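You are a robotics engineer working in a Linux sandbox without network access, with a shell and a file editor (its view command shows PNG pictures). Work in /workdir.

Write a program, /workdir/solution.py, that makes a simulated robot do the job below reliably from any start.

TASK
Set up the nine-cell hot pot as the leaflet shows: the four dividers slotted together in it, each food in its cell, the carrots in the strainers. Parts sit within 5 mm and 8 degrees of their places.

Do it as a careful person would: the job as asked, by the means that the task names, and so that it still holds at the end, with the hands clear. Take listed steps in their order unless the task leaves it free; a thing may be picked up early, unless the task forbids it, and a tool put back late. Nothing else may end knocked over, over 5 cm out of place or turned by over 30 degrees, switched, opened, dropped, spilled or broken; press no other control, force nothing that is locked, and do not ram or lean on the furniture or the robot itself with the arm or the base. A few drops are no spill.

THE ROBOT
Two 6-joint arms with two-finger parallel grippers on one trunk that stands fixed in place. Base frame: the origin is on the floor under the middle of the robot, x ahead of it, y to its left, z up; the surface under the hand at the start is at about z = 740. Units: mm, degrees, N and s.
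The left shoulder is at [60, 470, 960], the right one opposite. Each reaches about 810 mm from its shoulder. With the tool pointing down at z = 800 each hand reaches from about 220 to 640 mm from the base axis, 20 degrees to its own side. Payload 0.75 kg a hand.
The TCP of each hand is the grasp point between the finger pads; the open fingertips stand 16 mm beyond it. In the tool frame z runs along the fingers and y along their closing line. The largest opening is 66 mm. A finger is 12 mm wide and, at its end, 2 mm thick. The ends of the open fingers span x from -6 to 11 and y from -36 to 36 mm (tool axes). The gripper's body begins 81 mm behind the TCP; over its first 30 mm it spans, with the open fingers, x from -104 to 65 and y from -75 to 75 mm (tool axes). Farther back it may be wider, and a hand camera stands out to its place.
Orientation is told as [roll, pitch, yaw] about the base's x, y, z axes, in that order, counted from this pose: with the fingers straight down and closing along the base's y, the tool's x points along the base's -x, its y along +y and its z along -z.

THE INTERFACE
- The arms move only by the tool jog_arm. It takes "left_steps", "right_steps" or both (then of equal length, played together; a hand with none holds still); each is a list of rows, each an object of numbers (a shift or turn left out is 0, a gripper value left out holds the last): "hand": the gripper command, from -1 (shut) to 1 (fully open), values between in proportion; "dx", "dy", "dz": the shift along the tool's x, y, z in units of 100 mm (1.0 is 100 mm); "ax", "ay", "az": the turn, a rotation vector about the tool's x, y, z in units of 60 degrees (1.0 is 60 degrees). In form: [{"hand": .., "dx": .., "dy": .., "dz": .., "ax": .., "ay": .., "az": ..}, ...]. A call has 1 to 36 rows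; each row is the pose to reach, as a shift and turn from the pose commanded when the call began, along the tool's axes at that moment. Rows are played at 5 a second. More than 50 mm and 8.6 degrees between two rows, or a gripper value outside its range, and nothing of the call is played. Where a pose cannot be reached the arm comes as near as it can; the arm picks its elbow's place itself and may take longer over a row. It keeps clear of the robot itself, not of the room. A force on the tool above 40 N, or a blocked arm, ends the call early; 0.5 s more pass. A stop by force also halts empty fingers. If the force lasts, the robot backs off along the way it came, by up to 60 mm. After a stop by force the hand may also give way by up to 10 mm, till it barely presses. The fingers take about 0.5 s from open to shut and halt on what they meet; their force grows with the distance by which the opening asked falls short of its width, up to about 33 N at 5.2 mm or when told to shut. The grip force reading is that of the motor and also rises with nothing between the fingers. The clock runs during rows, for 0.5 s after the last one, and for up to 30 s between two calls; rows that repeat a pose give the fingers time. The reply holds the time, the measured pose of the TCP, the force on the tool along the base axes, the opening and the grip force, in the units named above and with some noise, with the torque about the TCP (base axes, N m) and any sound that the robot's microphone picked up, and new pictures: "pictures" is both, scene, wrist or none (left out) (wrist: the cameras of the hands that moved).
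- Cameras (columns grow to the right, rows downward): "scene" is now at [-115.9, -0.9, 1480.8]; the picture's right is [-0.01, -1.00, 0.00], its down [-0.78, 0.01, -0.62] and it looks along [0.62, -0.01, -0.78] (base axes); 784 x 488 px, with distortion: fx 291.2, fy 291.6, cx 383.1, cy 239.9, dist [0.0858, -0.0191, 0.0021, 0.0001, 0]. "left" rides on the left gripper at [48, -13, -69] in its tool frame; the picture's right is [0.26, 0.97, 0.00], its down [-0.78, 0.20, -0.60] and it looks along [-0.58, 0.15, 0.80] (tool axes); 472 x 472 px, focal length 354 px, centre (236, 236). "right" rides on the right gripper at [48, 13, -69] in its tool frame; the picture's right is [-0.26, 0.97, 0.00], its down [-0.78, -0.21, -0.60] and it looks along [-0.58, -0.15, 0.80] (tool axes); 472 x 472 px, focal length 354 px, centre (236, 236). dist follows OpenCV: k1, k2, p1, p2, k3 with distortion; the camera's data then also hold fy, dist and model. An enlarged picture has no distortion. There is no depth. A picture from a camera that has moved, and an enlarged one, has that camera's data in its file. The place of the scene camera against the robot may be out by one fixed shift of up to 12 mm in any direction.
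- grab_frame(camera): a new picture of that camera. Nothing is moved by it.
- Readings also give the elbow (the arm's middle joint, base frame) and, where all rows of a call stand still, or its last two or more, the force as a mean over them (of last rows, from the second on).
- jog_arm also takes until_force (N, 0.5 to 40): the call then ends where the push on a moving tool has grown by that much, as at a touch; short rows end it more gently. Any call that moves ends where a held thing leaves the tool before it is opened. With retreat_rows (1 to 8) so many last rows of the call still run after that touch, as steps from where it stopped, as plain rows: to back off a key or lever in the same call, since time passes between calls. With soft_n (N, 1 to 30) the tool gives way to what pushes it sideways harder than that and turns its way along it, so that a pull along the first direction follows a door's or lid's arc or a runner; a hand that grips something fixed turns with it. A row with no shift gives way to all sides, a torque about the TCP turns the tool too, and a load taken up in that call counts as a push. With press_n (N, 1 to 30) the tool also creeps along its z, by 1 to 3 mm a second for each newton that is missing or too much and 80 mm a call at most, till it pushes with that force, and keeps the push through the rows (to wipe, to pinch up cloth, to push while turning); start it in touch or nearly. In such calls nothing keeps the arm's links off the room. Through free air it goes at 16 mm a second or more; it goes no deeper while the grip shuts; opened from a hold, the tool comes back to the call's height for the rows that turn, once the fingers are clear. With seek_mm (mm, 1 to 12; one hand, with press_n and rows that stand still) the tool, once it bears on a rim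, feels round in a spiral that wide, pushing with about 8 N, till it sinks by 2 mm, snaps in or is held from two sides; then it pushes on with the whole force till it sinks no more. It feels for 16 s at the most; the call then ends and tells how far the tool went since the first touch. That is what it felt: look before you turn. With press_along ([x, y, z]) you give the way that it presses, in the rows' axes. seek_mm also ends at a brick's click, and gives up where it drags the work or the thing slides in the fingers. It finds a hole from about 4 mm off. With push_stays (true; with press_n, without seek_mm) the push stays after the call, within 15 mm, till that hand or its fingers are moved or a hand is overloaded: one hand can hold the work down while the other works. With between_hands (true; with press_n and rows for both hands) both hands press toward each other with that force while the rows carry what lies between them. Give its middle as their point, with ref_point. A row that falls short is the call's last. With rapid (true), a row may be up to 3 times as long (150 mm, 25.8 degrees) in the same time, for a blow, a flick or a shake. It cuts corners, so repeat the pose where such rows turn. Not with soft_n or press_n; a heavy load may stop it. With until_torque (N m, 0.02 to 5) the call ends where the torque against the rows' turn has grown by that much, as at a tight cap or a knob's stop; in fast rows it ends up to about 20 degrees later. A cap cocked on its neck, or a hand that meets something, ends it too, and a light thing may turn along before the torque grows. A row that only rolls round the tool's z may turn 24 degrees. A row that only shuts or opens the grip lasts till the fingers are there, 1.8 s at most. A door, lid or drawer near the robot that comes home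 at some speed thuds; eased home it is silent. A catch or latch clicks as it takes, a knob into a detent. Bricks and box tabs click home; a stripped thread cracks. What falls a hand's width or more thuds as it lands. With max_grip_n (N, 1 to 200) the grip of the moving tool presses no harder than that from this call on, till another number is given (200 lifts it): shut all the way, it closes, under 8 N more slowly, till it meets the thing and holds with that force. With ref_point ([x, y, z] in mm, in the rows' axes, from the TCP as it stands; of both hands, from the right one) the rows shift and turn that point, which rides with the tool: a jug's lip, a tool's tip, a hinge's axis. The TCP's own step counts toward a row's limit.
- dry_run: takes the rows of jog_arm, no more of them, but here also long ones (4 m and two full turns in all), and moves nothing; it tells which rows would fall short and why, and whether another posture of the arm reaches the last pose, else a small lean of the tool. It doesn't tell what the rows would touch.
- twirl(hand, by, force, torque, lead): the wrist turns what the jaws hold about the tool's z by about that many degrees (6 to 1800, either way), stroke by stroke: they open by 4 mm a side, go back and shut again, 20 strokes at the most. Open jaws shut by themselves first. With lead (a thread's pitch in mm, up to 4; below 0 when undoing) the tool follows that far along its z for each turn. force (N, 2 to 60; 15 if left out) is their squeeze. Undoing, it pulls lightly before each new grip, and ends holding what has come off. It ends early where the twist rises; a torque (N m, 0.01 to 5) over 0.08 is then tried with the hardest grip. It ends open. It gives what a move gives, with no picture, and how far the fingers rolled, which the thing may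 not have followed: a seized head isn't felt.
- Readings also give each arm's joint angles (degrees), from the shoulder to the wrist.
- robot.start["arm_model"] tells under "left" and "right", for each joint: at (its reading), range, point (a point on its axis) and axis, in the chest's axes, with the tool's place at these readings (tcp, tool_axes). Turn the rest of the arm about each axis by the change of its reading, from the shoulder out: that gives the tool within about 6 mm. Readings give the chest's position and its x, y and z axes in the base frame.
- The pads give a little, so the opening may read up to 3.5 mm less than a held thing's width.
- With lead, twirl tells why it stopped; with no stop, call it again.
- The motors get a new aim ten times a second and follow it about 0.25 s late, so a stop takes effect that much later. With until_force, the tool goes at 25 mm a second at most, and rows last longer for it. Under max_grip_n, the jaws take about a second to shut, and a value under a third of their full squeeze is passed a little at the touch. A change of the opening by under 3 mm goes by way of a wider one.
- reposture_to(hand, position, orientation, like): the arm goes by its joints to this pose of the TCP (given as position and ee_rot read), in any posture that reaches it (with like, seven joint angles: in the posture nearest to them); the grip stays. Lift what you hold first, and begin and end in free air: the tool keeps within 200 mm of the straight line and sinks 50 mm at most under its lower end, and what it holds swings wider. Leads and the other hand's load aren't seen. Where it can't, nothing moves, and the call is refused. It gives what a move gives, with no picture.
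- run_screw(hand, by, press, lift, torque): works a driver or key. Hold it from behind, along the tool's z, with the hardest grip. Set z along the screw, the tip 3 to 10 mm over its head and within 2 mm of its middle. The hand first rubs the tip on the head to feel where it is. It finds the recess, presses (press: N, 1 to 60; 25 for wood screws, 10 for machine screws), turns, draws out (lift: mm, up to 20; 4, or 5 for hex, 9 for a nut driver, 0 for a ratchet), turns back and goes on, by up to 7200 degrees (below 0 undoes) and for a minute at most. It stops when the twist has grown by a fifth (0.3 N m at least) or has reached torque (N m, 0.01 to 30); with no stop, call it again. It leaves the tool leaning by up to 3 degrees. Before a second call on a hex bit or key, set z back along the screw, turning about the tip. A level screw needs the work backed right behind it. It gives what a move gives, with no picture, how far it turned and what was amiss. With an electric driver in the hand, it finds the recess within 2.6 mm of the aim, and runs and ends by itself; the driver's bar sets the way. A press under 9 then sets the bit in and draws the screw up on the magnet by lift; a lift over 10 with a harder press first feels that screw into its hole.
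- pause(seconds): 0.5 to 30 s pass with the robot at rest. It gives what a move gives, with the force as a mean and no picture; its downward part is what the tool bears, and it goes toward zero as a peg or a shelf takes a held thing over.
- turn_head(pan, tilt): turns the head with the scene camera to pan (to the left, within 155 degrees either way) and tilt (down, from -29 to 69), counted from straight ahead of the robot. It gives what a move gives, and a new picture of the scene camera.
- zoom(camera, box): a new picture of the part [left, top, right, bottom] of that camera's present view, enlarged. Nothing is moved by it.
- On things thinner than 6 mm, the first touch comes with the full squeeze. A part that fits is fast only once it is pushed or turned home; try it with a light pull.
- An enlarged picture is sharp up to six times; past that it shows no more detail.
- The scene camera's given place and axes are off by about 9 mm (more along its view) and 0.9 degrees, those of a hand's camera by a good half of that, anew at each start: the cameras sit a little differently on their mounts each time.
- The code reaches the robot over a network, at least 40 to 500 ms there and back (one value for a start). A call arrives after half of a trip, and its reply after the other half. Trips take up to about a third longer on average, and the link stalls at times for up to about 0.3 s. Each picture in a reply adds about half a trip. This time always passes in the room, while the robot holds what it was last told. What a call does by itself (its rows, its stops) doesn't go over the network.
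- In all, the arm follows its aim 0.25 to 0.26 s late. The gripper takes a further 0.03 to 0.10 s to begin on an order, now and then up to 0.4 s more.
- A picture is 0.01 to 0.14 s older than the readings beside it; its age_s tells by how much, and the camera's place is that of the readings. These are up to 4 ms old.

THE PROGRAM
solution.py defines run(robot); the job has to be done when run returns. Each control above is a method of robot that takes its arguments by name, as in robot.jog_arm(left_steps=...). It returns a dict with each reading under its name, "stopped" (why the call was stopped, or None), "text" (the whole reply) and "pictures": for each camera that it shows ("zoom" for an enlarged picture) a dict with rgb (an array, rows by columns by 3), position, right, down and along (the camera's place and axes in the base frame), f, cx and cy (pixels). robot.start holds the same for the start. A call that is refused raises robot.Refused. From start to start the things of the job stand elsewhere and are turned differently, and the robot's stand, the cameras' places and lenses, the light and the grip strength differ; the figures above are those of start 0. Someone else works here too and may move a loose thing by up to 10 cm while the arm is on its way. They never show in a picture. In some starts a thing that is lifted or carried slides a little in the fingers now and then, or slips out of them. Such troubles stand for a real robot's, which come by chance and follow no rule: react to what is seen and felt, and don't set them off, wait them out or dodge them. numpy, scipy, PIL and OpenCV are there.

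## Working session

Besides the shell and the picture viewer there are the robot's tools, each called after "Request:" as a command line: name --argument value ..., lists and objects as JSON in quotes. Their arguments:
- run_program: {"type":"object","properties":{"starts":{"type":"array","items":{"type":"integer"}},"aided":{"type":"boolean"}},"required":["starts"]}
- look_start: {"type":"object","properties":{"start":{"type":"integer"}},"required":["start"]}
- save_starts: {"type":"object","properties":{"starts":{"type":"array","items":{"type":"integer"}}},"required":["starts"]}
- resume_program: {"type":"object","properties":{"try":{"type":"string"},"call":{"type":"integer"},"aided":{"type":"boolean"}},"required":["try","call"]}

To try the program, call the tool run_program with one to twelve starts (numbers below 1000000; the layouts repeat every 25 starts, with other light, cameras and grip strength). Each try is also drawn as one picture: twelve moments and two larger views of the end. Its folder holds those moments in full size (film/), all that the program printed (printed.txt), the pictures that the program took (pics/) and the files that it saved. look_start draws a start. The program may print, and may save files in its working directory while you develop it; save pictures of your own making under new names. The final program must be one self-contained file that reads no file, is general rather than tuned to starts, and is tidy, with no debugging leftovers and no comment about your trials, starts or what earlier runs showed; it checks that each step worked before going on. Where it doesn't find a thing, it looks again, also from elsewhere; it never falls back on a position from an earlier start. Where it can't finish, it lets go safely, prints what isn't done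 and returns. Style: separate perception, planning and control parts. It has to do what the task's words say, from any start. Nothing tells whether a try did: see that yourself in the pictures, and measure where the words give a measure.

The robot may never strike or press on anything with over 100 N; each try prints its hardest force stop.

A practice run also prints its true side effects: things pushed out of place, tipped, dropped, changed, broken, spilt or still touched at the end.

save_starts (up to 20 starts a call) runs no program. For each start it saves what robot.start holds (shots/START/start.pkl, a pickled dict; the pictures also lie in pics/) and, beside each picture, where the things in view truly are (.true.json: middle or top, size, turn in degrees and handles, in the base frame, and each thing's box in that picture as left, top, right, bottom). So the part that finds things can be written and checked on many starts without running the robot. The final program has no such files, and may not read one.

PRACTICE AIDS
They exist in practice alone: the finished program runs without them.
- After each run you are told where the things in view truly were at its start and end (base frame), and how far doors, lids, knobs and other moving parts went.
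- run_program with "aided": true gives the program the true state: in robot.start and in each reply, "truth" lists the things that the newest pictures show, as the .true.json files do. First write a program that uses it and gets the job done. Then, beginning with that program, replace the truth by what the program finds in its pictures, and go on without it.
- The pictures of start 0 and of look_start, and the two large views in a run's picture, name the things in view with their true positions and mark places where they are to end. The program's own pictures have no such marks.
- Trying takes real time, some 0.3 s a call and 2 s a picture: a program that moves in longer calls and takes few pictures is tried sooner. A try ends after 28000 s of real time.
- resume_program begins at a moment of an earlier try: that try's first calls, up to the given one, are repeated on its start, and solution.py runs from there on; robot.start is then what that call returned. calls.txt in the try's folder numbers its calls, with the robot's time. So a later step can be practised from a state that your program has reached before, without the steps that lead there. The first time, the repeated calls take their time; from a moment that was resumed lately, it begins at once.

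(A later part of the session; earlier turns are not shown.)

Request:
run_program --starts '[0,1,5,2,3,4]' --aided true

```text
start 0: the program ran to its end; ended at 812 s after 370 calls; force stops 0; side effects: none; picture: runs/014_start0/film.png
truly, at the start (base frame, mm): square pot middle [532.0, 32.0, 772.0], turned -91.0 degrees; slotted divider middle [577.0, 346.0, 777.0], turned -13.0 degrees; slotted divider middle [560.0, 278.0, 777.0], turned -13.0 degrees; slotted divider middle [569.0, 312.0, 777.0], turned -13.0 degrees; slotted divider middle [552.0, 244.0, 777.0], turned -13.0 degrees; strainer middle [691.0, -206.0, 790.0], turned -84.0 degrees; strainer middle [687.0, -310.0, 790.0], turned -66.0 degrees; corn round middle [428.0, -176.0, 756.0], turned -101.0 degrees; corn round middle [492.0, -322.0, 756.0], turned -91.0 degrees; tofu cube middle [499.0, -180.0, 761.0], turned -95.0 degrees; tofu cube middle [567.0, -254.0, 761.0], turned -87.0 degrees; shiitake mushroom middle [425.0, -247.0, 756.0], turned -99.0 degrees; shiitake mushroom middle [563.0, -325.0, 756.0], turned -85.0 degrees; carrot round middle [421.0, -318.0, 756.0], turned -97.0 degrees; carrot round middle [570.0, -183.0, 756.0], turned -89.0 degrees; soup base block middle [496.0, -251.0, 757.0], turned -93.0 degrees
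truly, at the end (base frame, mm): square pot middle [528.0, 32.0, 772.0], turned -91.0 degrees; slotted divider middle [565.0, 31.0, 771.0], turned -91.0 degrees; slotted divider middle [489.0, 33.0, 771.0], turned -91.0 degrees; slotted divider middle [526.0, -5.0, 771.0], turned -1.0 degrees; slotted divider middle [528.0, 69.0, 771.0], turned -1.0 degrees; strainer middle [528.0, -45.0, 794.0], turned -90.0 degrees; strainer middle [530.0, 112.0, 794.0], turned 86.0 degrees; corn round middle [606.0, 107.0, 756.0], turned -99.0 degrees; corn round middle [451.0, -42.0, 756.0], turned -89.0 degrees; tofu cube middle [604.0, 32.0, 761.0], turned -91.0 degrees; tofu cube middle [452.0, 35.0, 761.0], turned -91.0 degrees; shiitake mushroom middle [453.0, 109.0, 756.0], turned -91.0 degrees; shiitake mushroom middle [604.0, -44.0, 756.0], turned -91.0 degrees; carrot round middle [529.0, -45.0, 760.0], turned -94.0 degrees; carrot round middle [529.0, 108.0, 760.0], turned -87.0 degrees; soup base block middle [528.0, 31.0, 757.0], turned -91.0 degrees
the mushroom does not stand where it was set down

start 1: the program ran to its end; ended at 816 s after 389 calls; force stops 0; side effects: none; picture: runs/014_start1/film.png
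truly, at the start (base frame, mm): square pot middle [573.0, 27.0, 772.0], turned -85.0 degrees; slotted divider middle [518.0, 352.0, 777.0], turned 28.0 degrees; slotted divider middle [551.0, 290.0, 777.0], turned 28.0 degrees; slotted divider middle [535.0, 321.0, 777.0], turned 28.0 degrees; slotted divider middle [568.0, 260.0, 777.0], turned 28.0 degrees; strainer middle [671.0, -199.0, 790.0], turned -94.0 degrees; strainer middle [674.0, -336.0, 790.0], turned -63.0 degrees; corn round middle [421.0, -187.0, 756.0], turned -101.0 degrees; corn round middle [486.0, -332.0, 756.0], turned -91.0 degrees; tofu cube middle [492.0, -190.0, 761.0], turned -95.0 degrees; tofu cube middle [560.0, -264.0, 761.0], turned -87.0 degrees; shiitake mushroom middle [418.0, -258.0, 756.0], turned -99.0 degrees; shiitake mushroom middle [557.0, -335.0, 756.0], turned -85.0 degrees; carrot round middle [415.0, -329.0, 756.0], turned -97.0 degrees; carrot round middle [563.0, -194.0, 756.0], turned -89.0 degrees; soup base block middle [489.0, -261.0, 757.0], turned -93.0 degrees
truly, at the end (base frame, mm): square pot middle [568.0, 27.0, 772.0], turned -85.0 degrees; slotted divider middle [605.0, 30.0, 771.0], turned -85.0 degrees; slotted divider middle [529.0, 24.0, 771.0], turned -85.0 degrees; slotted divider middle [570.0, -10.0, 771.0], turned 5.0 degrees; slotted divider middle [563.0, 64.0, 771.0], turned 5.0 degrees; strainer middle [575.0, -50.0, 794.0], turned -86.0 degrees; strainer middle [560.0, 103.0, 794.0], turned 94.0 degrees; corn round middle [638.0, 109.0, 756.0], turned -93.0 degrees; corn round middle [498.0, -56.0, 756.0], turned -80.0 degrees; tofu cube middle [492.0, 21.0, 761.0], turned -85.0 degrees; tofu cube middle [643.0, 34.0, 761.0], turned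 -85.0 degrees; shiitake mushroom middle [486.0, 97.0, 756.0], turned -85.0 degrees; shiitake mushroom middle [650.0, -42.0, 756.0], turned -85.0 degrees; carrot round middle [574.0, -49.0, 760.0], turned -90.0 degrees; carrot round middle [561.0, 106.0, 767.0], turned -6.0 degrees; soup base block middle [567.0, 27.0, 757.0], turned -86.0 degrees
the move was stopped: stopped in row 9 (right hand): the held thing left the tool; the commanded pose is now the measured one
the mushroom is not where it was
the mushroom does not stand where it was set down
the move was stopped: stopped in row 14 (right hand): the held thing left the tool; the commanded pose is now the measured one

start 5: the program ran to its end; ended at 751 s after 358 calls; force stops 0; side effects: none; picture: runs/014_start5/film.png
truly, at the start (base frame, mm): square pot middle [514.0, 22.0, 772.0], turned -93.0 degrees; slotted divider middle [550.0, 346.0, 777.0], turned -13.0 degrees; slotted divider middle [534.0, 277.0, 777.0], turned -13.0 degrees; slotted divider middle [542.0, 312.0, 777.0], turned -13.0 degrees; slotted divider middle [527.0, 243.0, 777.0], turned -13.0 degrees; strainer middle [713.0, -197.0, 790.0], turned -84.0 degrees; strainer middle [727.0, -312.0, 790.0], turned -61.0 degrees; corn round middle [431.0, -185.0, 756.0], turned -97.0 degrees; corn round middle [505.0, -326.0, 756.0], turned -87.0 degrees; tofu cube middle [502.0, -184.0, 761.0], turned -91.0 degrees; tofu cube middle [574.0, -253.0, 761.0], turned -83.0 degrees; shiitake mushroom middle [432.0, -256.0, 756.0], turned -95.0 degrees; shiitake mushroom middle [576.0, -324.0, 756.0], turned -81.0 degrees; carrot round middle [434.0, -327.0, 756.0], turned -93.0 degrees; carrot round middle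 [573.0, -182.0, 756.0], turned -85.0 degrees; soup base block middle [503.0, -255.0, 757.0], turned -89.0 degrees
truly, at the end (base frame, mm): square pot middle [317.0, -13.0, 772.0], turned -90.0 degrees; slotted divider middle [354.0, -12.0, 771.0], turned -90.0 degrees; slotted divider middle [279.0, -12.0, 771.0], turned -90.0 degrees; slotted divider middle [316.0, -50.0, 771.0], turned 0.0 degrees; slotted divider middle [316.0, 25.0, 771.0], turned 0.0 degrees; strainer middle [316.0, -91.0, 794.0], turned -89.0 degrees; strainer middle [317.0, 66.0, 794.0], turned 88.0 degrees; corn round middle [393.0, 62.0, 756.0], turned -100.0 degrees; corn round middle [241.0, -88.0, 756.0], turned -88.0 degrees; tofu cube middle [241.0, -14.0, 761.0], turned -90.0 degrees; tofu cube middle [394.0, -9.0, 761.0], turned -89.0 degrees; shiitake mushroom middle [241.0, 61.0, 756.0], turned -89.0 degrees; shiitake mushroom middle [243.0, 66.0, 779.0], turned -90.0 degrees; carrot round middle [317.0, 63.0, 760.0], turned -94.0 degrees; carrot round middle [316.0, -90.0, 760.0], turned -86.0 degrees; soup base block middle [317.0, -13.0, 757.0], turned -90.0 degrees
the soup does not stand where it was set down
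the mushroom does not stand where it was set down
the mushroom does not stand where it was set down
there is no way to bring the mushroom at cell (+1, -1)
there is no way to bring the mushroom at cell (+1, -1)
the pot is not where it was

start 2: the program ran to its end; ended at 821 s after 371 calls; force stops 0; side effects: none; picture: runs/014_start2/film.png
truly, at the start (base frame, mm): square pot middle [534.0, 21.0, 772.0], turned -90.0 degrees; slotted divider middle [517.0, 349.0, 777.0], turned -26.0 degrees; slotted divider middle [487.0, 285.0, 777.0], turned -26.0 degrees; slotted divider middle [502.0, 317.0, 777.0], turned -26.0 degrees; slotted divider middle [472.0, 254.0, 777.0], turned -26.0 degrees; strainer middle [701.0, -202.0, 790.0], turned -103.0 degrees; strainer middle [703.0, -319.0, 790.0], turned -96.0 degrees; corn round middle [460.0, -179.0, 756.0], turned -98.0 degrees; corn round middle [530.0, -321.0, 756.0], turned -88.0 degrees; tofu cube middle [531.0, -179.0, 761.0], turned -92.0 degrees; tofu cube middle [602.0, -250.0, 761.0], turned -84.0 degrees; shiitake mushroom middle [460.0, -250.0, 756.0], turned -96.0 degrees; shiitake mushroom middle [601.0, -321.0, 756.0], turned -82.0 degrees; carrot round middle [459.0, -321.0, 756.0], turned -94.0 degrees; carrot round middle [602.0, -179.0, 756.0], turned -86.0 degrees; soup base block middle [531.0, -250.0, 757.0], turned -90.0 degrees
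truly, at the end (base frame, mm): square pot middle [529.0, 20.0, 772.0], turned -90.0 degrees; slotted divider middle [490.0, 21.0, 771.0], turned -90.0 degrees; slotted divider middle [566.0, 21.0, 771.0], turned -90.0 degrees; slotted divider middle [527.0, 60.0, 771.0], turned 0.0 degrees; slotted divider middle [528.0, -17.0, 771.0], turned 0.0 degrees; strainer middle [529.0, -56.0, 794.0], turned -90.0 degrees; strainer middle [530.0, 99.0, 794.0], turned 89.0 degrees; corn round middle [607.0, 100.0, 756.0], turned -98.0 degrees; corn round middle [453.0, -56.0, 756.0], turned -86.0 degrees; tofu cube middle [452.0, 21.0, 761.0], turned -90.0 degrees; tofu cube middle [604.0, 21.0, 761.0], turned -90.0 degrees; shiitake mushroom middle [453.0, 98.0, 756.0], turned -89.0 degrees; shiitake mushroom middle [605.0, -55.0, 756.0], turned -90.0 degrees; carrot round middle [529.0, 97.0, 760.0], turned -98.0 degrees; carrot round middle [530.0, -52.0, 760.0], turned -82.0 degrees; soup base block middle [528.0, 21.0, 757.0], turned -90.0 degrees
the move was stopped: stopped in row 10 (right hand): the held thing left the tool; the commanded pose is now the measured one
the mushroom is not where it was
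the mushroom does not stand where it was set down

start 3: the program ran to its end; ended at 1010 s after 430 calls; force stops 0; side effects: none; picture: runs/014_start3/film.png
truly, at the start (base frame, mm): square pot middle [529.0, 23.0, 772.0], turned -85.0 degrees; slotted divider middle [560.0, 338.0, 777.0], turned -1.0 degrees; slotted divider middle [559.0, 268.0, 777.0], turned -1.0 degrees; slotted divider middle [559.0, 303.0, 777.0], turned -1.0 degrees; slotted divider middle [558.0, 233.0, 777.0], turned -1.0 degrees; strainer middle [731.0, -190.0, 790.0], turned -104.0 degrees; strainer middle [658.0, -331.0, 790.0], turned -99.0 degrees; corn round middle [413.0, -204.0, 756.0], turned -95.0 degrees; corn round middle [492.0, -342.0, 756.0], turned -85.0 degrees; tofu cube middle [484.0, -200.0, 761.0], turned -89.0 degrees; tofu cube middle [559.0, -267.0, 761.0], turned -81.0 degrees; shiitake mushroom middle [417.0, -275.0, 756.0], turned -93.0 degrees; shiitake mushroom middle [563.0, -338.0, 756.0], turned -79.0 degrees; carrot round middle [422.0, -346.0, 756.0], turned -91.0 degrees; carrot round middle [555.0, -196.0, 756.0], turned -83.0 degrees; soup base block middle [488.0, -271.0, 757.0], turned -87.0 degrees
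truly, at the end (base frame, mm): square pot middle [523.0, 23.0, 772.0], turned -85.0 degrees; slotted divider middle [560.0, 27.0, 771.0], turned -85.0 degrees; slotted divider middle [484.0, 20.0, 771.0], turned -85.0 degrees; slotted divider middle [526.0, -16.0, 771.0], turned 5.0 degrees; slotted divider middle [519.0, 60.0, 771.0], turned 5.0 degrees; strainer middle [531.0, -53.0, 794.0], turned -84.0 degrees; strainer middle [517.0, 99.0, 794.0], turned 95.0 degrees; corn round middle [593.0, 107.0, 756.0], turned -94.0 degrees; corn round middle [455.0, -59.0, 756.0], turned -77.0 degrees; tofu cube middle [448.0, 17.0, 761.0], turned -85.0 degrees; tofu cube middle [598.0, 30.0, 761.0], turned -85.0 degrees; shiitake mushroom middle [441.0, 92.0, 756.0], turned -85.0 degrees; shiitake mushroom middle [607.0, -43.0, 756.0], turned -85.0 degrees; carrot round middle [531.0, -50.0, 760.0], turned -89.0 degrees; carrot round middle [517.0, 101.0, 760.0], turned -81.0 degrees; soup base block middle [524.0, 25.0, 757.0], turned -85.0 degrees
the pot is not where it was
the mushroom does not stand where it was set down

start 4: the program ran to its end; ended at 837 s after 364 calls; force stops 0; side effects: none; picture: runs/014_start4/film.png
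truly, at the start (base frame, mm): square pot middle [539.0, 28.0, 772.0], turned -90.0 degrees; slotted divider middle [591.0, 344.0, 777.0], turned -6.0 degrees; slotted divider middle [584.0, 274.0, 777.0], turned -6.0 degrees; slotted divider middle [588.0, 309.0, 777.0], turned -6.0 degrees; slotted divider middle [581.0, 239.0, 777.0], turned -6.0 degrees; strainer middle [699.0, -195.0, 790.0], turned -87.0 degrees; strainer middle [693.0, -320.0, 790.0], turned -87.0 degrees; corn round middle [422.0, -188.0, 756.0], turned -100.0 degrees; corn round middle [487.0, -332.0, 756.0], turned -90.0 degrees; tofu cube middle [493.0, -191.0, 761.0], turned -94.0 degrees; tofu cube middle [561.0, -264.0, 761.0], turned -86.0 degrees; shiitake mushroom middle [419.0, -259.0, 756.0], turned -98.0 degrees; shiitake mushroom middle [558.0, -335.0, 756.0], turned -84.0 degrees; carrot round middle [416.0, -329.0, 756.0], turned -96.0 degrees; carrot round middle [564.0, -193.0, 756.0], turned -88.0 degrees; soup base block middle [490.0, -261.0, 757.0], turned -92.0 degrees
truly, at the end (base frame, mm): square pot middle [508.0, 84.0, 772.0], turned -90.0 degrees; slotted divider middle [545.0, 84.0, 771.0], turned -90.0 degrees; slotted divider middle [469.0, 83.0, 771.0], turned -90.0 degrees; slotted divider middle [507.0, 45.0, 771.0], turned -1.0 degrees; slotted divider middle [507.0, 121.0, 771.0], turned 0.0 degrees; strainer middle [509.0, 6.0, 794.0], turned -90.0 degrees; strainer middle [508.0, 162.0, 794.0], turned 90.0 degrees; corn round middle [581.0, 159.0, 756.0], turned -99.0 degrees; corn round middle [432.0, 8.0, 756.0], turned -88.0 degrees; tofu cube middle [432.0, 84.0, 761.0], turned -90.0 degrees; tofu cube middle [583.0, 84.0, 761.0], turned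 -89.0 degrees; shiitake mushroom middle [432.0, 161.0, 756.0], turned -90.0 degrees; shiitake mushroom middle [585.0, 9.0, 756.0], turned -90.0 degrees; carrot round middle [509.0, 9.0, 760.0], turned -95.0 degrees; carrot round middle [507.0, 162.0, 760.0], turned -86.0 degrees; soup base block middle [507.0, 83.0, 757.0], turned -90.0 degrees
the pot is not where it was
the mushroom does not stand where it was set down
```

View /workdir/runs/014_start0/film.png

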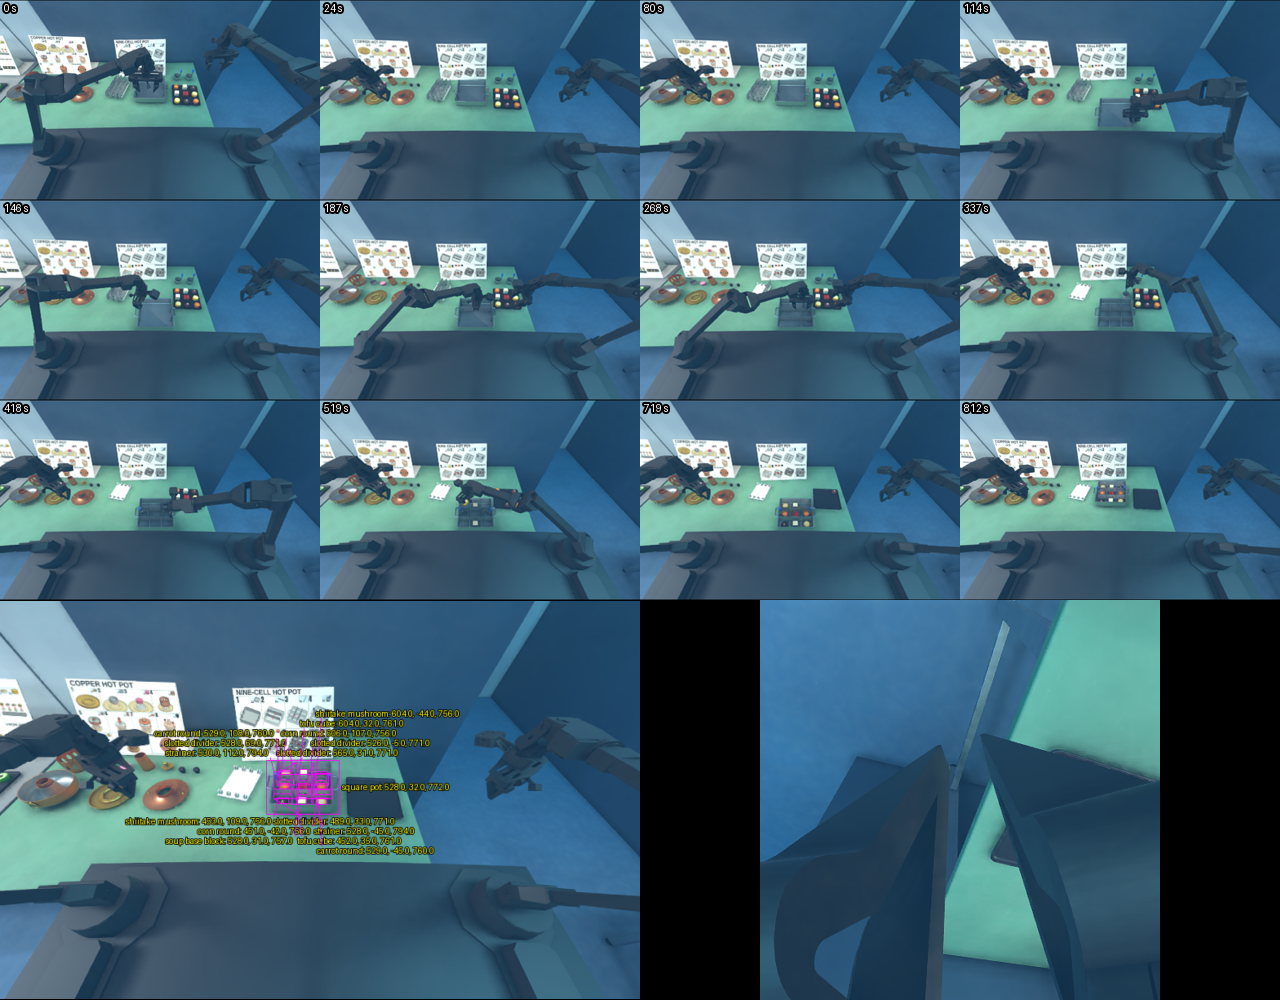

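```bash
cd /workdir && ls runs/014_start0 && cat runs/014_start0/notes.txt | cut -c1-170 | grep -v "^      " | awk '$1>=140' | grep -v " go \| grip " | head -150
```

```text
calls.txt
film
film.png
log.pkl
notes.txt
pics
printed.txt
solution.py
140 43/409 bearings right Fit(q0.82 s9 n0.4) [-0.3 0.0 -0.2 -0.0 0.1 -0.0]
140 43/409 held strainer Fit(q0.77 s33 n0.7) [0.9 0.0 1.8 -0.1 0.1 -0.1]
140 43/409 put strainer drop 0.00
150 43/430 bearings right Fit(q0.84 s27 n0.6) [-0.5 -0.1 -0.3 0.0 0.1 0.0]
150 43/430 standing strainer Fit(q0.75 s29 n0.3) 1.00 [0.6 -0.4 0.0 0.0 0.0 -0.7]
150 43/430 misfit the strainer at cell (+0, +1) inf
150 43/431 move the strainer at cell (+0, +1) right 3.71 [515.6 -80.4 740.0 0.0 0.0 -7.3] [29.1 0.0 93.6 0.0 -20.0 -0.0] [331.3 77.3 744.0 0.0 0.0 90.3]
152 44/435 bearings right Fit(q0.76 s55 n0.8) [0.1 -0.7 0.2 0.1 -0.1 0.1]
152 44/435 standing strainer Fit(q0.79 s33 n0.2) 1.00 [0.2 -0.1 0.0 0.0 0.0 0.4]
154 44/437 bearings right Fit(q0.76 s45 n0.5) [-0.2 0.0 0.2 -0.1 -0.1 -0.1]
154 44/438 standing strainer Fit(q0.78 s31 n0.0) 1.00 [0.0 -0.0 0.0 0.0 0.0 0.1]
159 44/452 vessel pot Fit(q0.66 s85 n0.0) [-0.1 -0.0 0.0 -0.0 -0.0 0.0]
160 44/453 bearings right Fit(q0.84 s13 n0.6) [-0.6 0.0 0.2 -0.0 -0.0 -0.0]
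160 44/453 held strainer Fit(q0.75 s27 n0.4) [0.5 -0.1 0.7 0.0 -0.3 -0.2]
160 44/453 put strainer drop 0.00
169 44/467 bearings right Fit(q0.64 s30 n1.1) [-0.2 -0.0 0.6 0.3 0.2 -0.1]
169 44/467 standing strainer Fit(q0.68 s19 n0.5) 0.59 [1.1 -1.0 0.0 0.0 0.0 0.4]
169 44/467 misfit the strainer at cell (+0, +1) 0.29
169 45/468 move the strainer at cell (+0, -1) right 7.71 [690.7 -199.5 740.0 0.0 0.0 -84.5] [28.5 -0.6 93.6 -0.0 -30.0 90.0] [332.2 -74.7 744.0 -0.0 0.0 -89.7]
171 45/472 bearings right Fit(q0.00 s0 n0.0) [0.0 0.0 0.0 0.0 0.0 0.0]
171 45/472 standing strainer Fit(q0.77 s33 n0.1) 0.99 [0.1 -0.5 0.0 0.0 0.0 -0.2]
176 45/486 vessel pot Fit(q0.72 s94 n0.0) [-0.0 0.0 0.0 0.0 0.0 -0.0]
177 45/487 bearings right Fit(q0.65 s102 n1.6) [0.1 -0.8 0.7 0.5 0.2 0.2]
177 45/487 held strainer Fit(q0.67 s26 n0.4) [0.5 -0.0 1.0 -0.1 -0.3 -0.1]
177 45/487 put strainer drop 0.00
189 46/512 bearings right Fit(q0.62 s120 n1.4) [-0.5 0.4 1.0 -0.3 -0.1 -0.0]
189 46/512 standing strainer Fit(q0.80 s24 n0.8) 1.00 [-2.5 0.5 0.0 -0.0 -0.0 -0.5]
189 46/512 misfit the strainer at cell (+0, -1) 0.50
189 46/512 move the tofu at cell (+1, +0) right 0.73 [499.8 -175.6 743.5 0.0 0.0 -5.2] [0.0 1.7 40.2 0.0 -5.0 90.0] [407.8 1.7 744.0 0.0 0.0 0.3]
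191 46/517 bearings right Fit(q0.75 s69 n0.9) [0.4 0.0 0.4 0.2 -0.1 -0.2]
191 46/518 standing tofu Fit(q0.88 s28 n0.1) 0.75 [-0.2 -0.1 0.0 0.0 0.0 0.2]
196 47/529 vessel pot Fit(q0.70 s110 n0.0) [-0.1 -0.0 0.0 -0.0 -0.0 0.0]
197 47/530 bearings right Fit(q0.60 s43 n0.9) [0.6 -0.2 -0.2 0.2 0.0 -0.2]
197 47/530 held tofu Fit(q0.84 s20 n0.7) [-0.3 -0.0 -0.9 0.0 -2.0 -0.0]
197 47/530 put tofu drop 0.00
205 47/543 bearings right Fit(q0.59 s84 n2.0) [-1.8 0.3 0.2 0.0 0.3 0.1]
205 47/543 standing tofu Fit(q0.70 s22 n0.9) 0.73 [0.5 2.8 0.0 -0.0 0.0 0.0]
205 47/543 misfit the tofu at cell (+1, +0) 0.56
205 48/544 move the tofu at cell (-1, +0) right 0.49 [566.6 -250.5 743.5 0.0 0.0 2.9] [2.8 -0.0 40.0 0.0 0.0 0.0] [255.8 0.8 744.0 0.0 0.0 0.3]
207 48/547 bearings right Fit(q0.71 s48 n0.7) [0.1 -0.2 -0.2 -0.2 -0.1 -0.2]
207 48/547 standing tofu Fit(q0.84 s27 n0.1) 1.00 [0.2 -0.0 0.0 0.0 0.0 0.0]
212 48/559 vessel pot Fit(q0.73 s86 n0.0) [-0.1 -0.0 0.0 0.0 0.0 -0.0]
213 48/560 bearings right Fit(q0.48 s71 n1.4) [0.2 -0.0 -1.1 -0.1 0.3 -0.1]
213 48/560 held tofu Fit(q0.85 s20 n0.3) [-0.2 -0.1 -0.6 0.1 -0.2 0.1]
213 48/560 put tofu drop 0.00
222 48/573 bearings right Fit(q0.51 s126 n1.1) [0.0 0.4 -0.9 0.1 0.1 0.0]
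222 48/573 standing tofu Fit(q0.65 s20 n0.6) 0.60 [0.5 1.8 0.0 -0.0 0.0 0.3]
222 48/573 misfit the tofu at cell (-1, +0) 0.38
222 49/574 move the corn at cell (+1, +1) right 24.65 [429.0 -171.9 743.5 0.0 0.0 -3.1] [-0.3 -0.3 31.3 0.0 -15.0 45.0] [407.3 77.7 744.0 0.0 0.0 0.3]
224 49/577 bearings right Fit(q0.73 s50 n0.9) [0.4 -0.3 0.7 0.1 -0.0 -0.1]
224 49/577 standing corn Fit(q0.73 s28 n0.0) 0.81 [-0.1 -0.0 0.0 0.0 0.0 0.0]
229 49/586 vessel pot Fit(q0.69 s78 n0.0) [-0.1 0.0 0.0 -0.0 -0.0 0.0]
230 49/587 bearings right Fit(q0.63 s34 n1.1) [-0.8 0.5 0.4 0.1 -0.0 -0.1]
230 49/587 held corn Fit(q0.67 s21 n0.5) [-1.0 -0.1 0.2 -0.1 0.8 0.0]
230 49/587 put corn drop 21.74
240 50/603 bearings right Fit(q0.67 s54 n0.8) [0.1 0.1 0.6 0.2 -0.1 -0.1]
240 50/603 standing corn Fit(q0.52 s16 n0.5) 0.63 [0.9 1.3 0.0 0.0 0.0 0.0]
240 50/603 misfit the corn at cell (+1, +1) 0.31
240 50/604 move the corn at cell (-1, -1) right 12.73 [492.0 -317.7 743.5 0.0 0.0 -3.1] [2.7 2.7 30.7 0.0 5.0 45.0] [256.2 -75.2 744.0 0.0 0.0 0.3]
242 50/607 bearings right Fit(q0.66 s56 n0.6) [0.1 -0.4 0.2 -0.1 -0.0 -0.1]
242 50/607 standing corn Fit(q0.75 s28 n0.1) 0.84 [0.1 -0.0 0.0 0.0 0.0 0.0]
247 51/618 vessel pot Fit(q0.74 s76 n0.0) [-0.1 0.0 0.0 0.0 0.0 -0.0]
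248 51/619 bearings right Fit(q0.49 s87 n2.1) [0.6 -0.5 1.9 0.0 -0.2 -0.1]
248 51/619 held corn Fit(q0.62 s20 n0.6) [1.1 -0.0 -1.0 0.1 0.6 0.0]
248 51/619 put corn drop 15.48
256 51/632 bearings right Fit(q0.49 s136 n1.1) [-0.1 0.2 -0.1 0.2 -0.3 -0.0]
256 51/632 standing corn Fit(q0.51 s18 n0.3) 0.83 [0.8 0.5 0.0 0.0 0.0 0.0]
256 51/632 misfit the corn at cell (-1, -1) 0.20
256 52/632 move the soup at cell (+0, +0) right 10.53 [495.9 -246.6 743.5 0.0 0.0 -3.3] [0.0 2.8 32.0 0.0 0.0 90.0] [331.8 1.3 744.0 0.0 0.0 0.3]
258 52/637 bearings right Fit(q0.66 s50 n1.5) [0.8 -0.6 -0.1 -0.2 0.1 -0.3]
258 52/637 standing soup Fit(q0.79 s26 n0.1) 0.88 [0.1 -0.1 0.0 0.0 0.0 0.3]
263 52/648 vessel pot Fit(q0.68 s80 n0.0) [-0.1 -0.0 0.0 -0.0 -0.0 0.0]
264 52/649 bearings right Fit(q0.53 s101 n1.0) [-0.1 -0.2 -0.4 0.2 0.3 0.1]
264 52/650 held soup Fit(q0.79 s19 n0.4) [0.6 -0.0 0.6 0.1 -0.4 -0.2]
266 52/653 vessel pot Fit(q0.67 s80 n0.0) [-0.1 0.0 0.0 0.0 0.0 -0.0]
267 53/654 bearings right Fit(q0.52 s93 n1.5) [-1.3 0.1 0.6 0.2 0.1 -0.1]
267 53/654 held soup Fit(q0.79 s19 n0.1) [0.0 -0.0 -0.0 -0.1 -0.1 -0.1]
267 53/654 put soup drop 9.62
275 53/666 bearings right Fit(q0.53 s134 n0.6) [-0.1 0.5 0.2 0.1 0.0 0.0]
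275 53/666 standing soup Fit(q0.65 s21 n0.3) 0.58 [0.8 0.1 0.0 -0.0 0.0 -0.0]
275 53/666 misfit the soup at cell (+0, +0) 0.17
275 54/667 move the carrot at cell (+0, +1) right 20.26 [570.4 -179.4 743.5 0.0 0.0 -3.1] [0.5 0.5 30.3 0.0 -10.0 45.0] [331.3 77.3 746.0 0.0 0.0 0.3]
277 54/671 bearings right Fit(q0.90 s13 n1.5) [1.2 -0.1 0.8 -0.0 0.1 0.0]
277 54/671 standing carrot Fit(q0.77 s25 n0.2) 0.74 [0.2 -0.2 0.0 0.0 0.0 0.0]
282 54/682 vessel pot Fit(q0.70 s65 n0.0) [-0.1 0.0 0.0 0.0 0.0 -0.0]
283 54/683 bearings right Fit(q0.59 s91 n1.6) [-0.5 -0.0 1.4 0.2 0.1 -0.1]
283 55/683 held carrot Fit(q0.81 s20 n1.4) [3.8 -0.0 1.7 0.0 -1.4 -0.0]
283 55/683 put carrot drop 50.04
290 55/693 bearings right Fit(q0.57 s123 n0.9) [0.3 0.5 -0.6 -0.0 -0.1 0.0]
290 55/693 standing carrot Fit(q0.67 s12 n0.3) 0.59 [0.9 0.3 0.0 0.0 0.0 0.0]
290 55/693 misfit the carrot at cell (+0, +1) 0.20
290 55/694 move the carrot at cell (+0, -1) right 18.22 [420.9 -313.7 743.5 0.0 0.0 -3.1] [0.0 3.8 29.7 0.0 5.0 90.0] [332.2 -74.7 746.0 0.0 0.0 0.3]
292 56/698 bearings right Fit(q0.65 s42 n0.7) [0.2 -0.3 0.4 0.1 0.1 -0.0]
292 56/698 standing carrot Fit(q0.79 s25 n0.2) 1.00 [0.4 -0.1 0.0 0.0 0.0 0.0]
298 56/713 vessel pot Fit(q0.70 s90 n0.0) [-0.1 -0.0 0.0 0.0 0.0 -0.0]
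299 56/715 bearings right Fit(q0.55 s144 n1.7) [-0.1 1.3 0.0 0.4 0.2 -0.1]
299 56/715 held carrot Fit(q0.81 s19 n0.5) [0.6 0.1 -0.5 -0.1 -1.4 0.0]
299 56/715 put carrot drop 17.94
308 57/736 bearings right Fit(q0.51 s191 n2.1) [-0.5 -0.5 -1.6 0.2 0.4 0.2]
308 57/736 standing carrot Fit(q0.66 s14 n0.9) 0.87 [2.7 0.4 0.0 0.0 0.0 0.0]
308 57/736 misfit the carrot at cell (+0, -1) 0.55
308 57/737 move the mushroom at cell (-1, +1) right 22.64 [425.1 -242.8 743.5 0.0 0.0 -9.0] [2.0 2.0 24.0 0.0 0.0 45.0] [255.3 76.8 744.0 0.0 0.0 0.3]
310 58/743 bearings right Fit(q0.86 s19 n0.6) [-0.2 -0.3 0.4 0.0 -0.1 -0.1]
310 58/743 standing mushroom Fit(q0.65 s30 n0.1) 0.82 [0.1 0.2 0.0 0.0 0.0 -0.1]
315 58/761 vessel pot Fit(q0.75 s35 n0.1) [-0.1 -0.1 0.0 0.0 0.0 -0.0]
316 58/762 bearings right Fit(q0.55 s79 n0.8) [-0.4 -0.0 0.7 0.0 -0.0 0.1]
316 58/763 held mushroom Fit(q0.73 s30 n0.8) [2.2 0.0 -0.9 0.1 0.3 -0.1]
316 58/763 put mushroom drop 25.09
325 58/783 bearings right Fit(q0.52 s106 n0.7) [0.0 0.5 -0.1 0.1 -0.1 0.0]
325 59/783 standing mushroom Fit(q0.76 s32 n0.2) 0.10 [-0.1 0.5 0.0 -0.0 0.0 0.1]
325 59/783 TROUBLE the mushroom does not stand where it was set down
327 59/789 vessel pot Fit(q0.71 s121 n0.0) [-0.0 -0.0 0.0 -0.0 -0.0 0.0]
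328 59/790 vessel tray Fit(q0.76 s67 n0.0) [-0.1 0.0 0.0 0.0 0.0 0.0]
329 59/791 vessel rack Fit(q0.62 s23 n0.2) [0.1 0.5 0.0 0.0 0.0 0.0]
329 59/791 standing lower divider Fit(q0.63 s37 n0.8) 1 [-0.7 -1.4 -0.1 -0.1 -0.0 0.0]
329 59/791 standing lower divider Fit(q0.56 s29 n0.8) 1 [-1.1 -0.5 -0.1 -0.2 -0.0 -0.0]
329 59/791 standing upper divider Fit(q0.59 s30 n0.8) 1 [0.0 -0.4 0.0 0.3 -0.0 -0.1]
329 59/792 standing upper divider Fit(q0.62 s31 n1.5) 1 [0.1 0.3 0.0 -0.6 -0.0 0.0]
329 59/792 standing strainer Fit(q0.66 s29 n1.3) 1.00 [1.0 1.0 0.0 0.0 0.0 -3.3]
329 59/792 standing strainer Fit(q0.69 s30 n0.6) 0.99 [0.6 0.6 0.0 -0.0 -0.0 1.5]
329 60/792 standing tofu Fit(q0.81 s14 n0.1) 0.91 [-0.2 0.1 0.0 0.0 -0.0 -0.2]
329 60/792 standing tofu Fit(q0.81 s12 n0.4) 0.93 [-0.5 -0.7 0.0 -0.0 0.0 -0.1]
329 60/792 standing corn Fit(q0.66 s14 n0.2) 0.71 [-0.2 0.3 0.0 0.0 0.0 0.0]
329 60/792 standing corn Fit(q0.73 s12 n0.3) 0.71 [-0.2 -0.5 0.0 0.0 0.0 0.0]
329 60/792 standing soup Fit(q0.73 s12 n0.5) 0.94 [-0.7 -0.6 0.0 -0.0 0.0 -0.1]
329 60/792 standing carrot Fit(q0.68 s9 n0.1) 0.93 [-0.1 -0.1 0.0 0.0 0.0 0.0]
329 60/792 standing carrot Fit(q0.71 s11 n0.4) 0.90 [-0.2 -0.7 0.0 0.0 0.0 0.0]
329 60/792 standing mushroom Fit(q0.69 s19 n0.0) 0.75 [-0.0 -0.0 0.0 0.0 0.0 0.0]
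329 60/792 standing mushroom Fit(q0.79 s18 n0.2) 0.49 [-0.3 0.2 0.0 -0.0 0.0 0.2]
329 60/792 missing []
329 60/792 world 
329 60/792 move the mushroom at cell (+1, -1) right 22.20 [563.0 -321.6 743.5 0.0 0.0 4.9] [2.0 2.0 24.0 0.0 0.0 45.0] [408.2 -74.3 744.0 -0.0 0.0 0.3]
331 60/797 bearings right Fit(q0.88 s17 n0.9) [-0.3 -0.4 -0.6 0.1 -0.1 -0.1]
331 61/797 standing mushroom Fit(q0.62 s29 n0.0) 0.81 [0.0 0.1 0.0 0.0 0.0 0.0]
338 61/815 vessel pot Fit(q0.70 s105 n0.0) [-0.1 -0.0 0.0 0.0 0.0 -0.0]
339 61/816 bearings right Fit(q0.65 s47 n1.1) [-0.2 0.6 -0.7 0.2 -0.1 -0.0]
339 61/817 held mushroom Fit(q0.74 s30 n1.3) [3.0 -0.1 -2.3 -0.2 -0.2 -0.1]
339 61/817 put mushroom drop 28.65
348 61/834 bearings right Fit(q0.62 s75 n0.4) [0.3 -0.2 0.1 -0.0 -0.0 0.0]
348 61/834 standing mushroom Fit(q0.72 s29 n0.6) 0.37 [1.2 1.2 0.0 -0.0 0.0 0.1]
348 61/834 misfit the mushroom at cell (+1, -1) 0.35
350 62/839 vessel pot Fit(q0.71 s120 n0.0) [0.0 0.0 0.0 -0.0 -0.0 0.0]
351 62/840 vessel tray Fit(q0.80 s48 n0.0) [0.0 -0.0 0.0 0.0 0.0 0.0]
352 62/841 vessel rack Fit(q0.62 s24 n0.0) [0.0 0.0 0.0 0.0 0.0 0.0]
352 62/841 standing lower divider Fit(q0.63 s38 n0.1) 1 [-0.1 -0.1 0.1 -0.0 0.0 -0.0]
352 62/841 standing lower divider Fit(q0.60 s30 n0.4) 1 [-0.1 -0.1 -0.0 -0.2 0.0 -0.0]
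352 62/841 standing upper divider Fit(q0.59 s30 n0.4) 1 [-0.0 0.1 0.0 0.2 -0.0 0.0]
352 62/841 standing upper divider Fit(q0.66 s33 n0.6) 1 [0.4 -0.1 0.1 -0.2 -0.0 0.0]
352 62/841 standing strainer Fit(q0.66 s29 n0.1) 1.00 [0.0 0.0 0.0 0.0 0.0 -0.3]
352 62/841 standing strainer Fit(q0.69 s30 n0.0) 0.99 [-0.0 -0.0 0.0 -0.0 -0.0 0.1]
```

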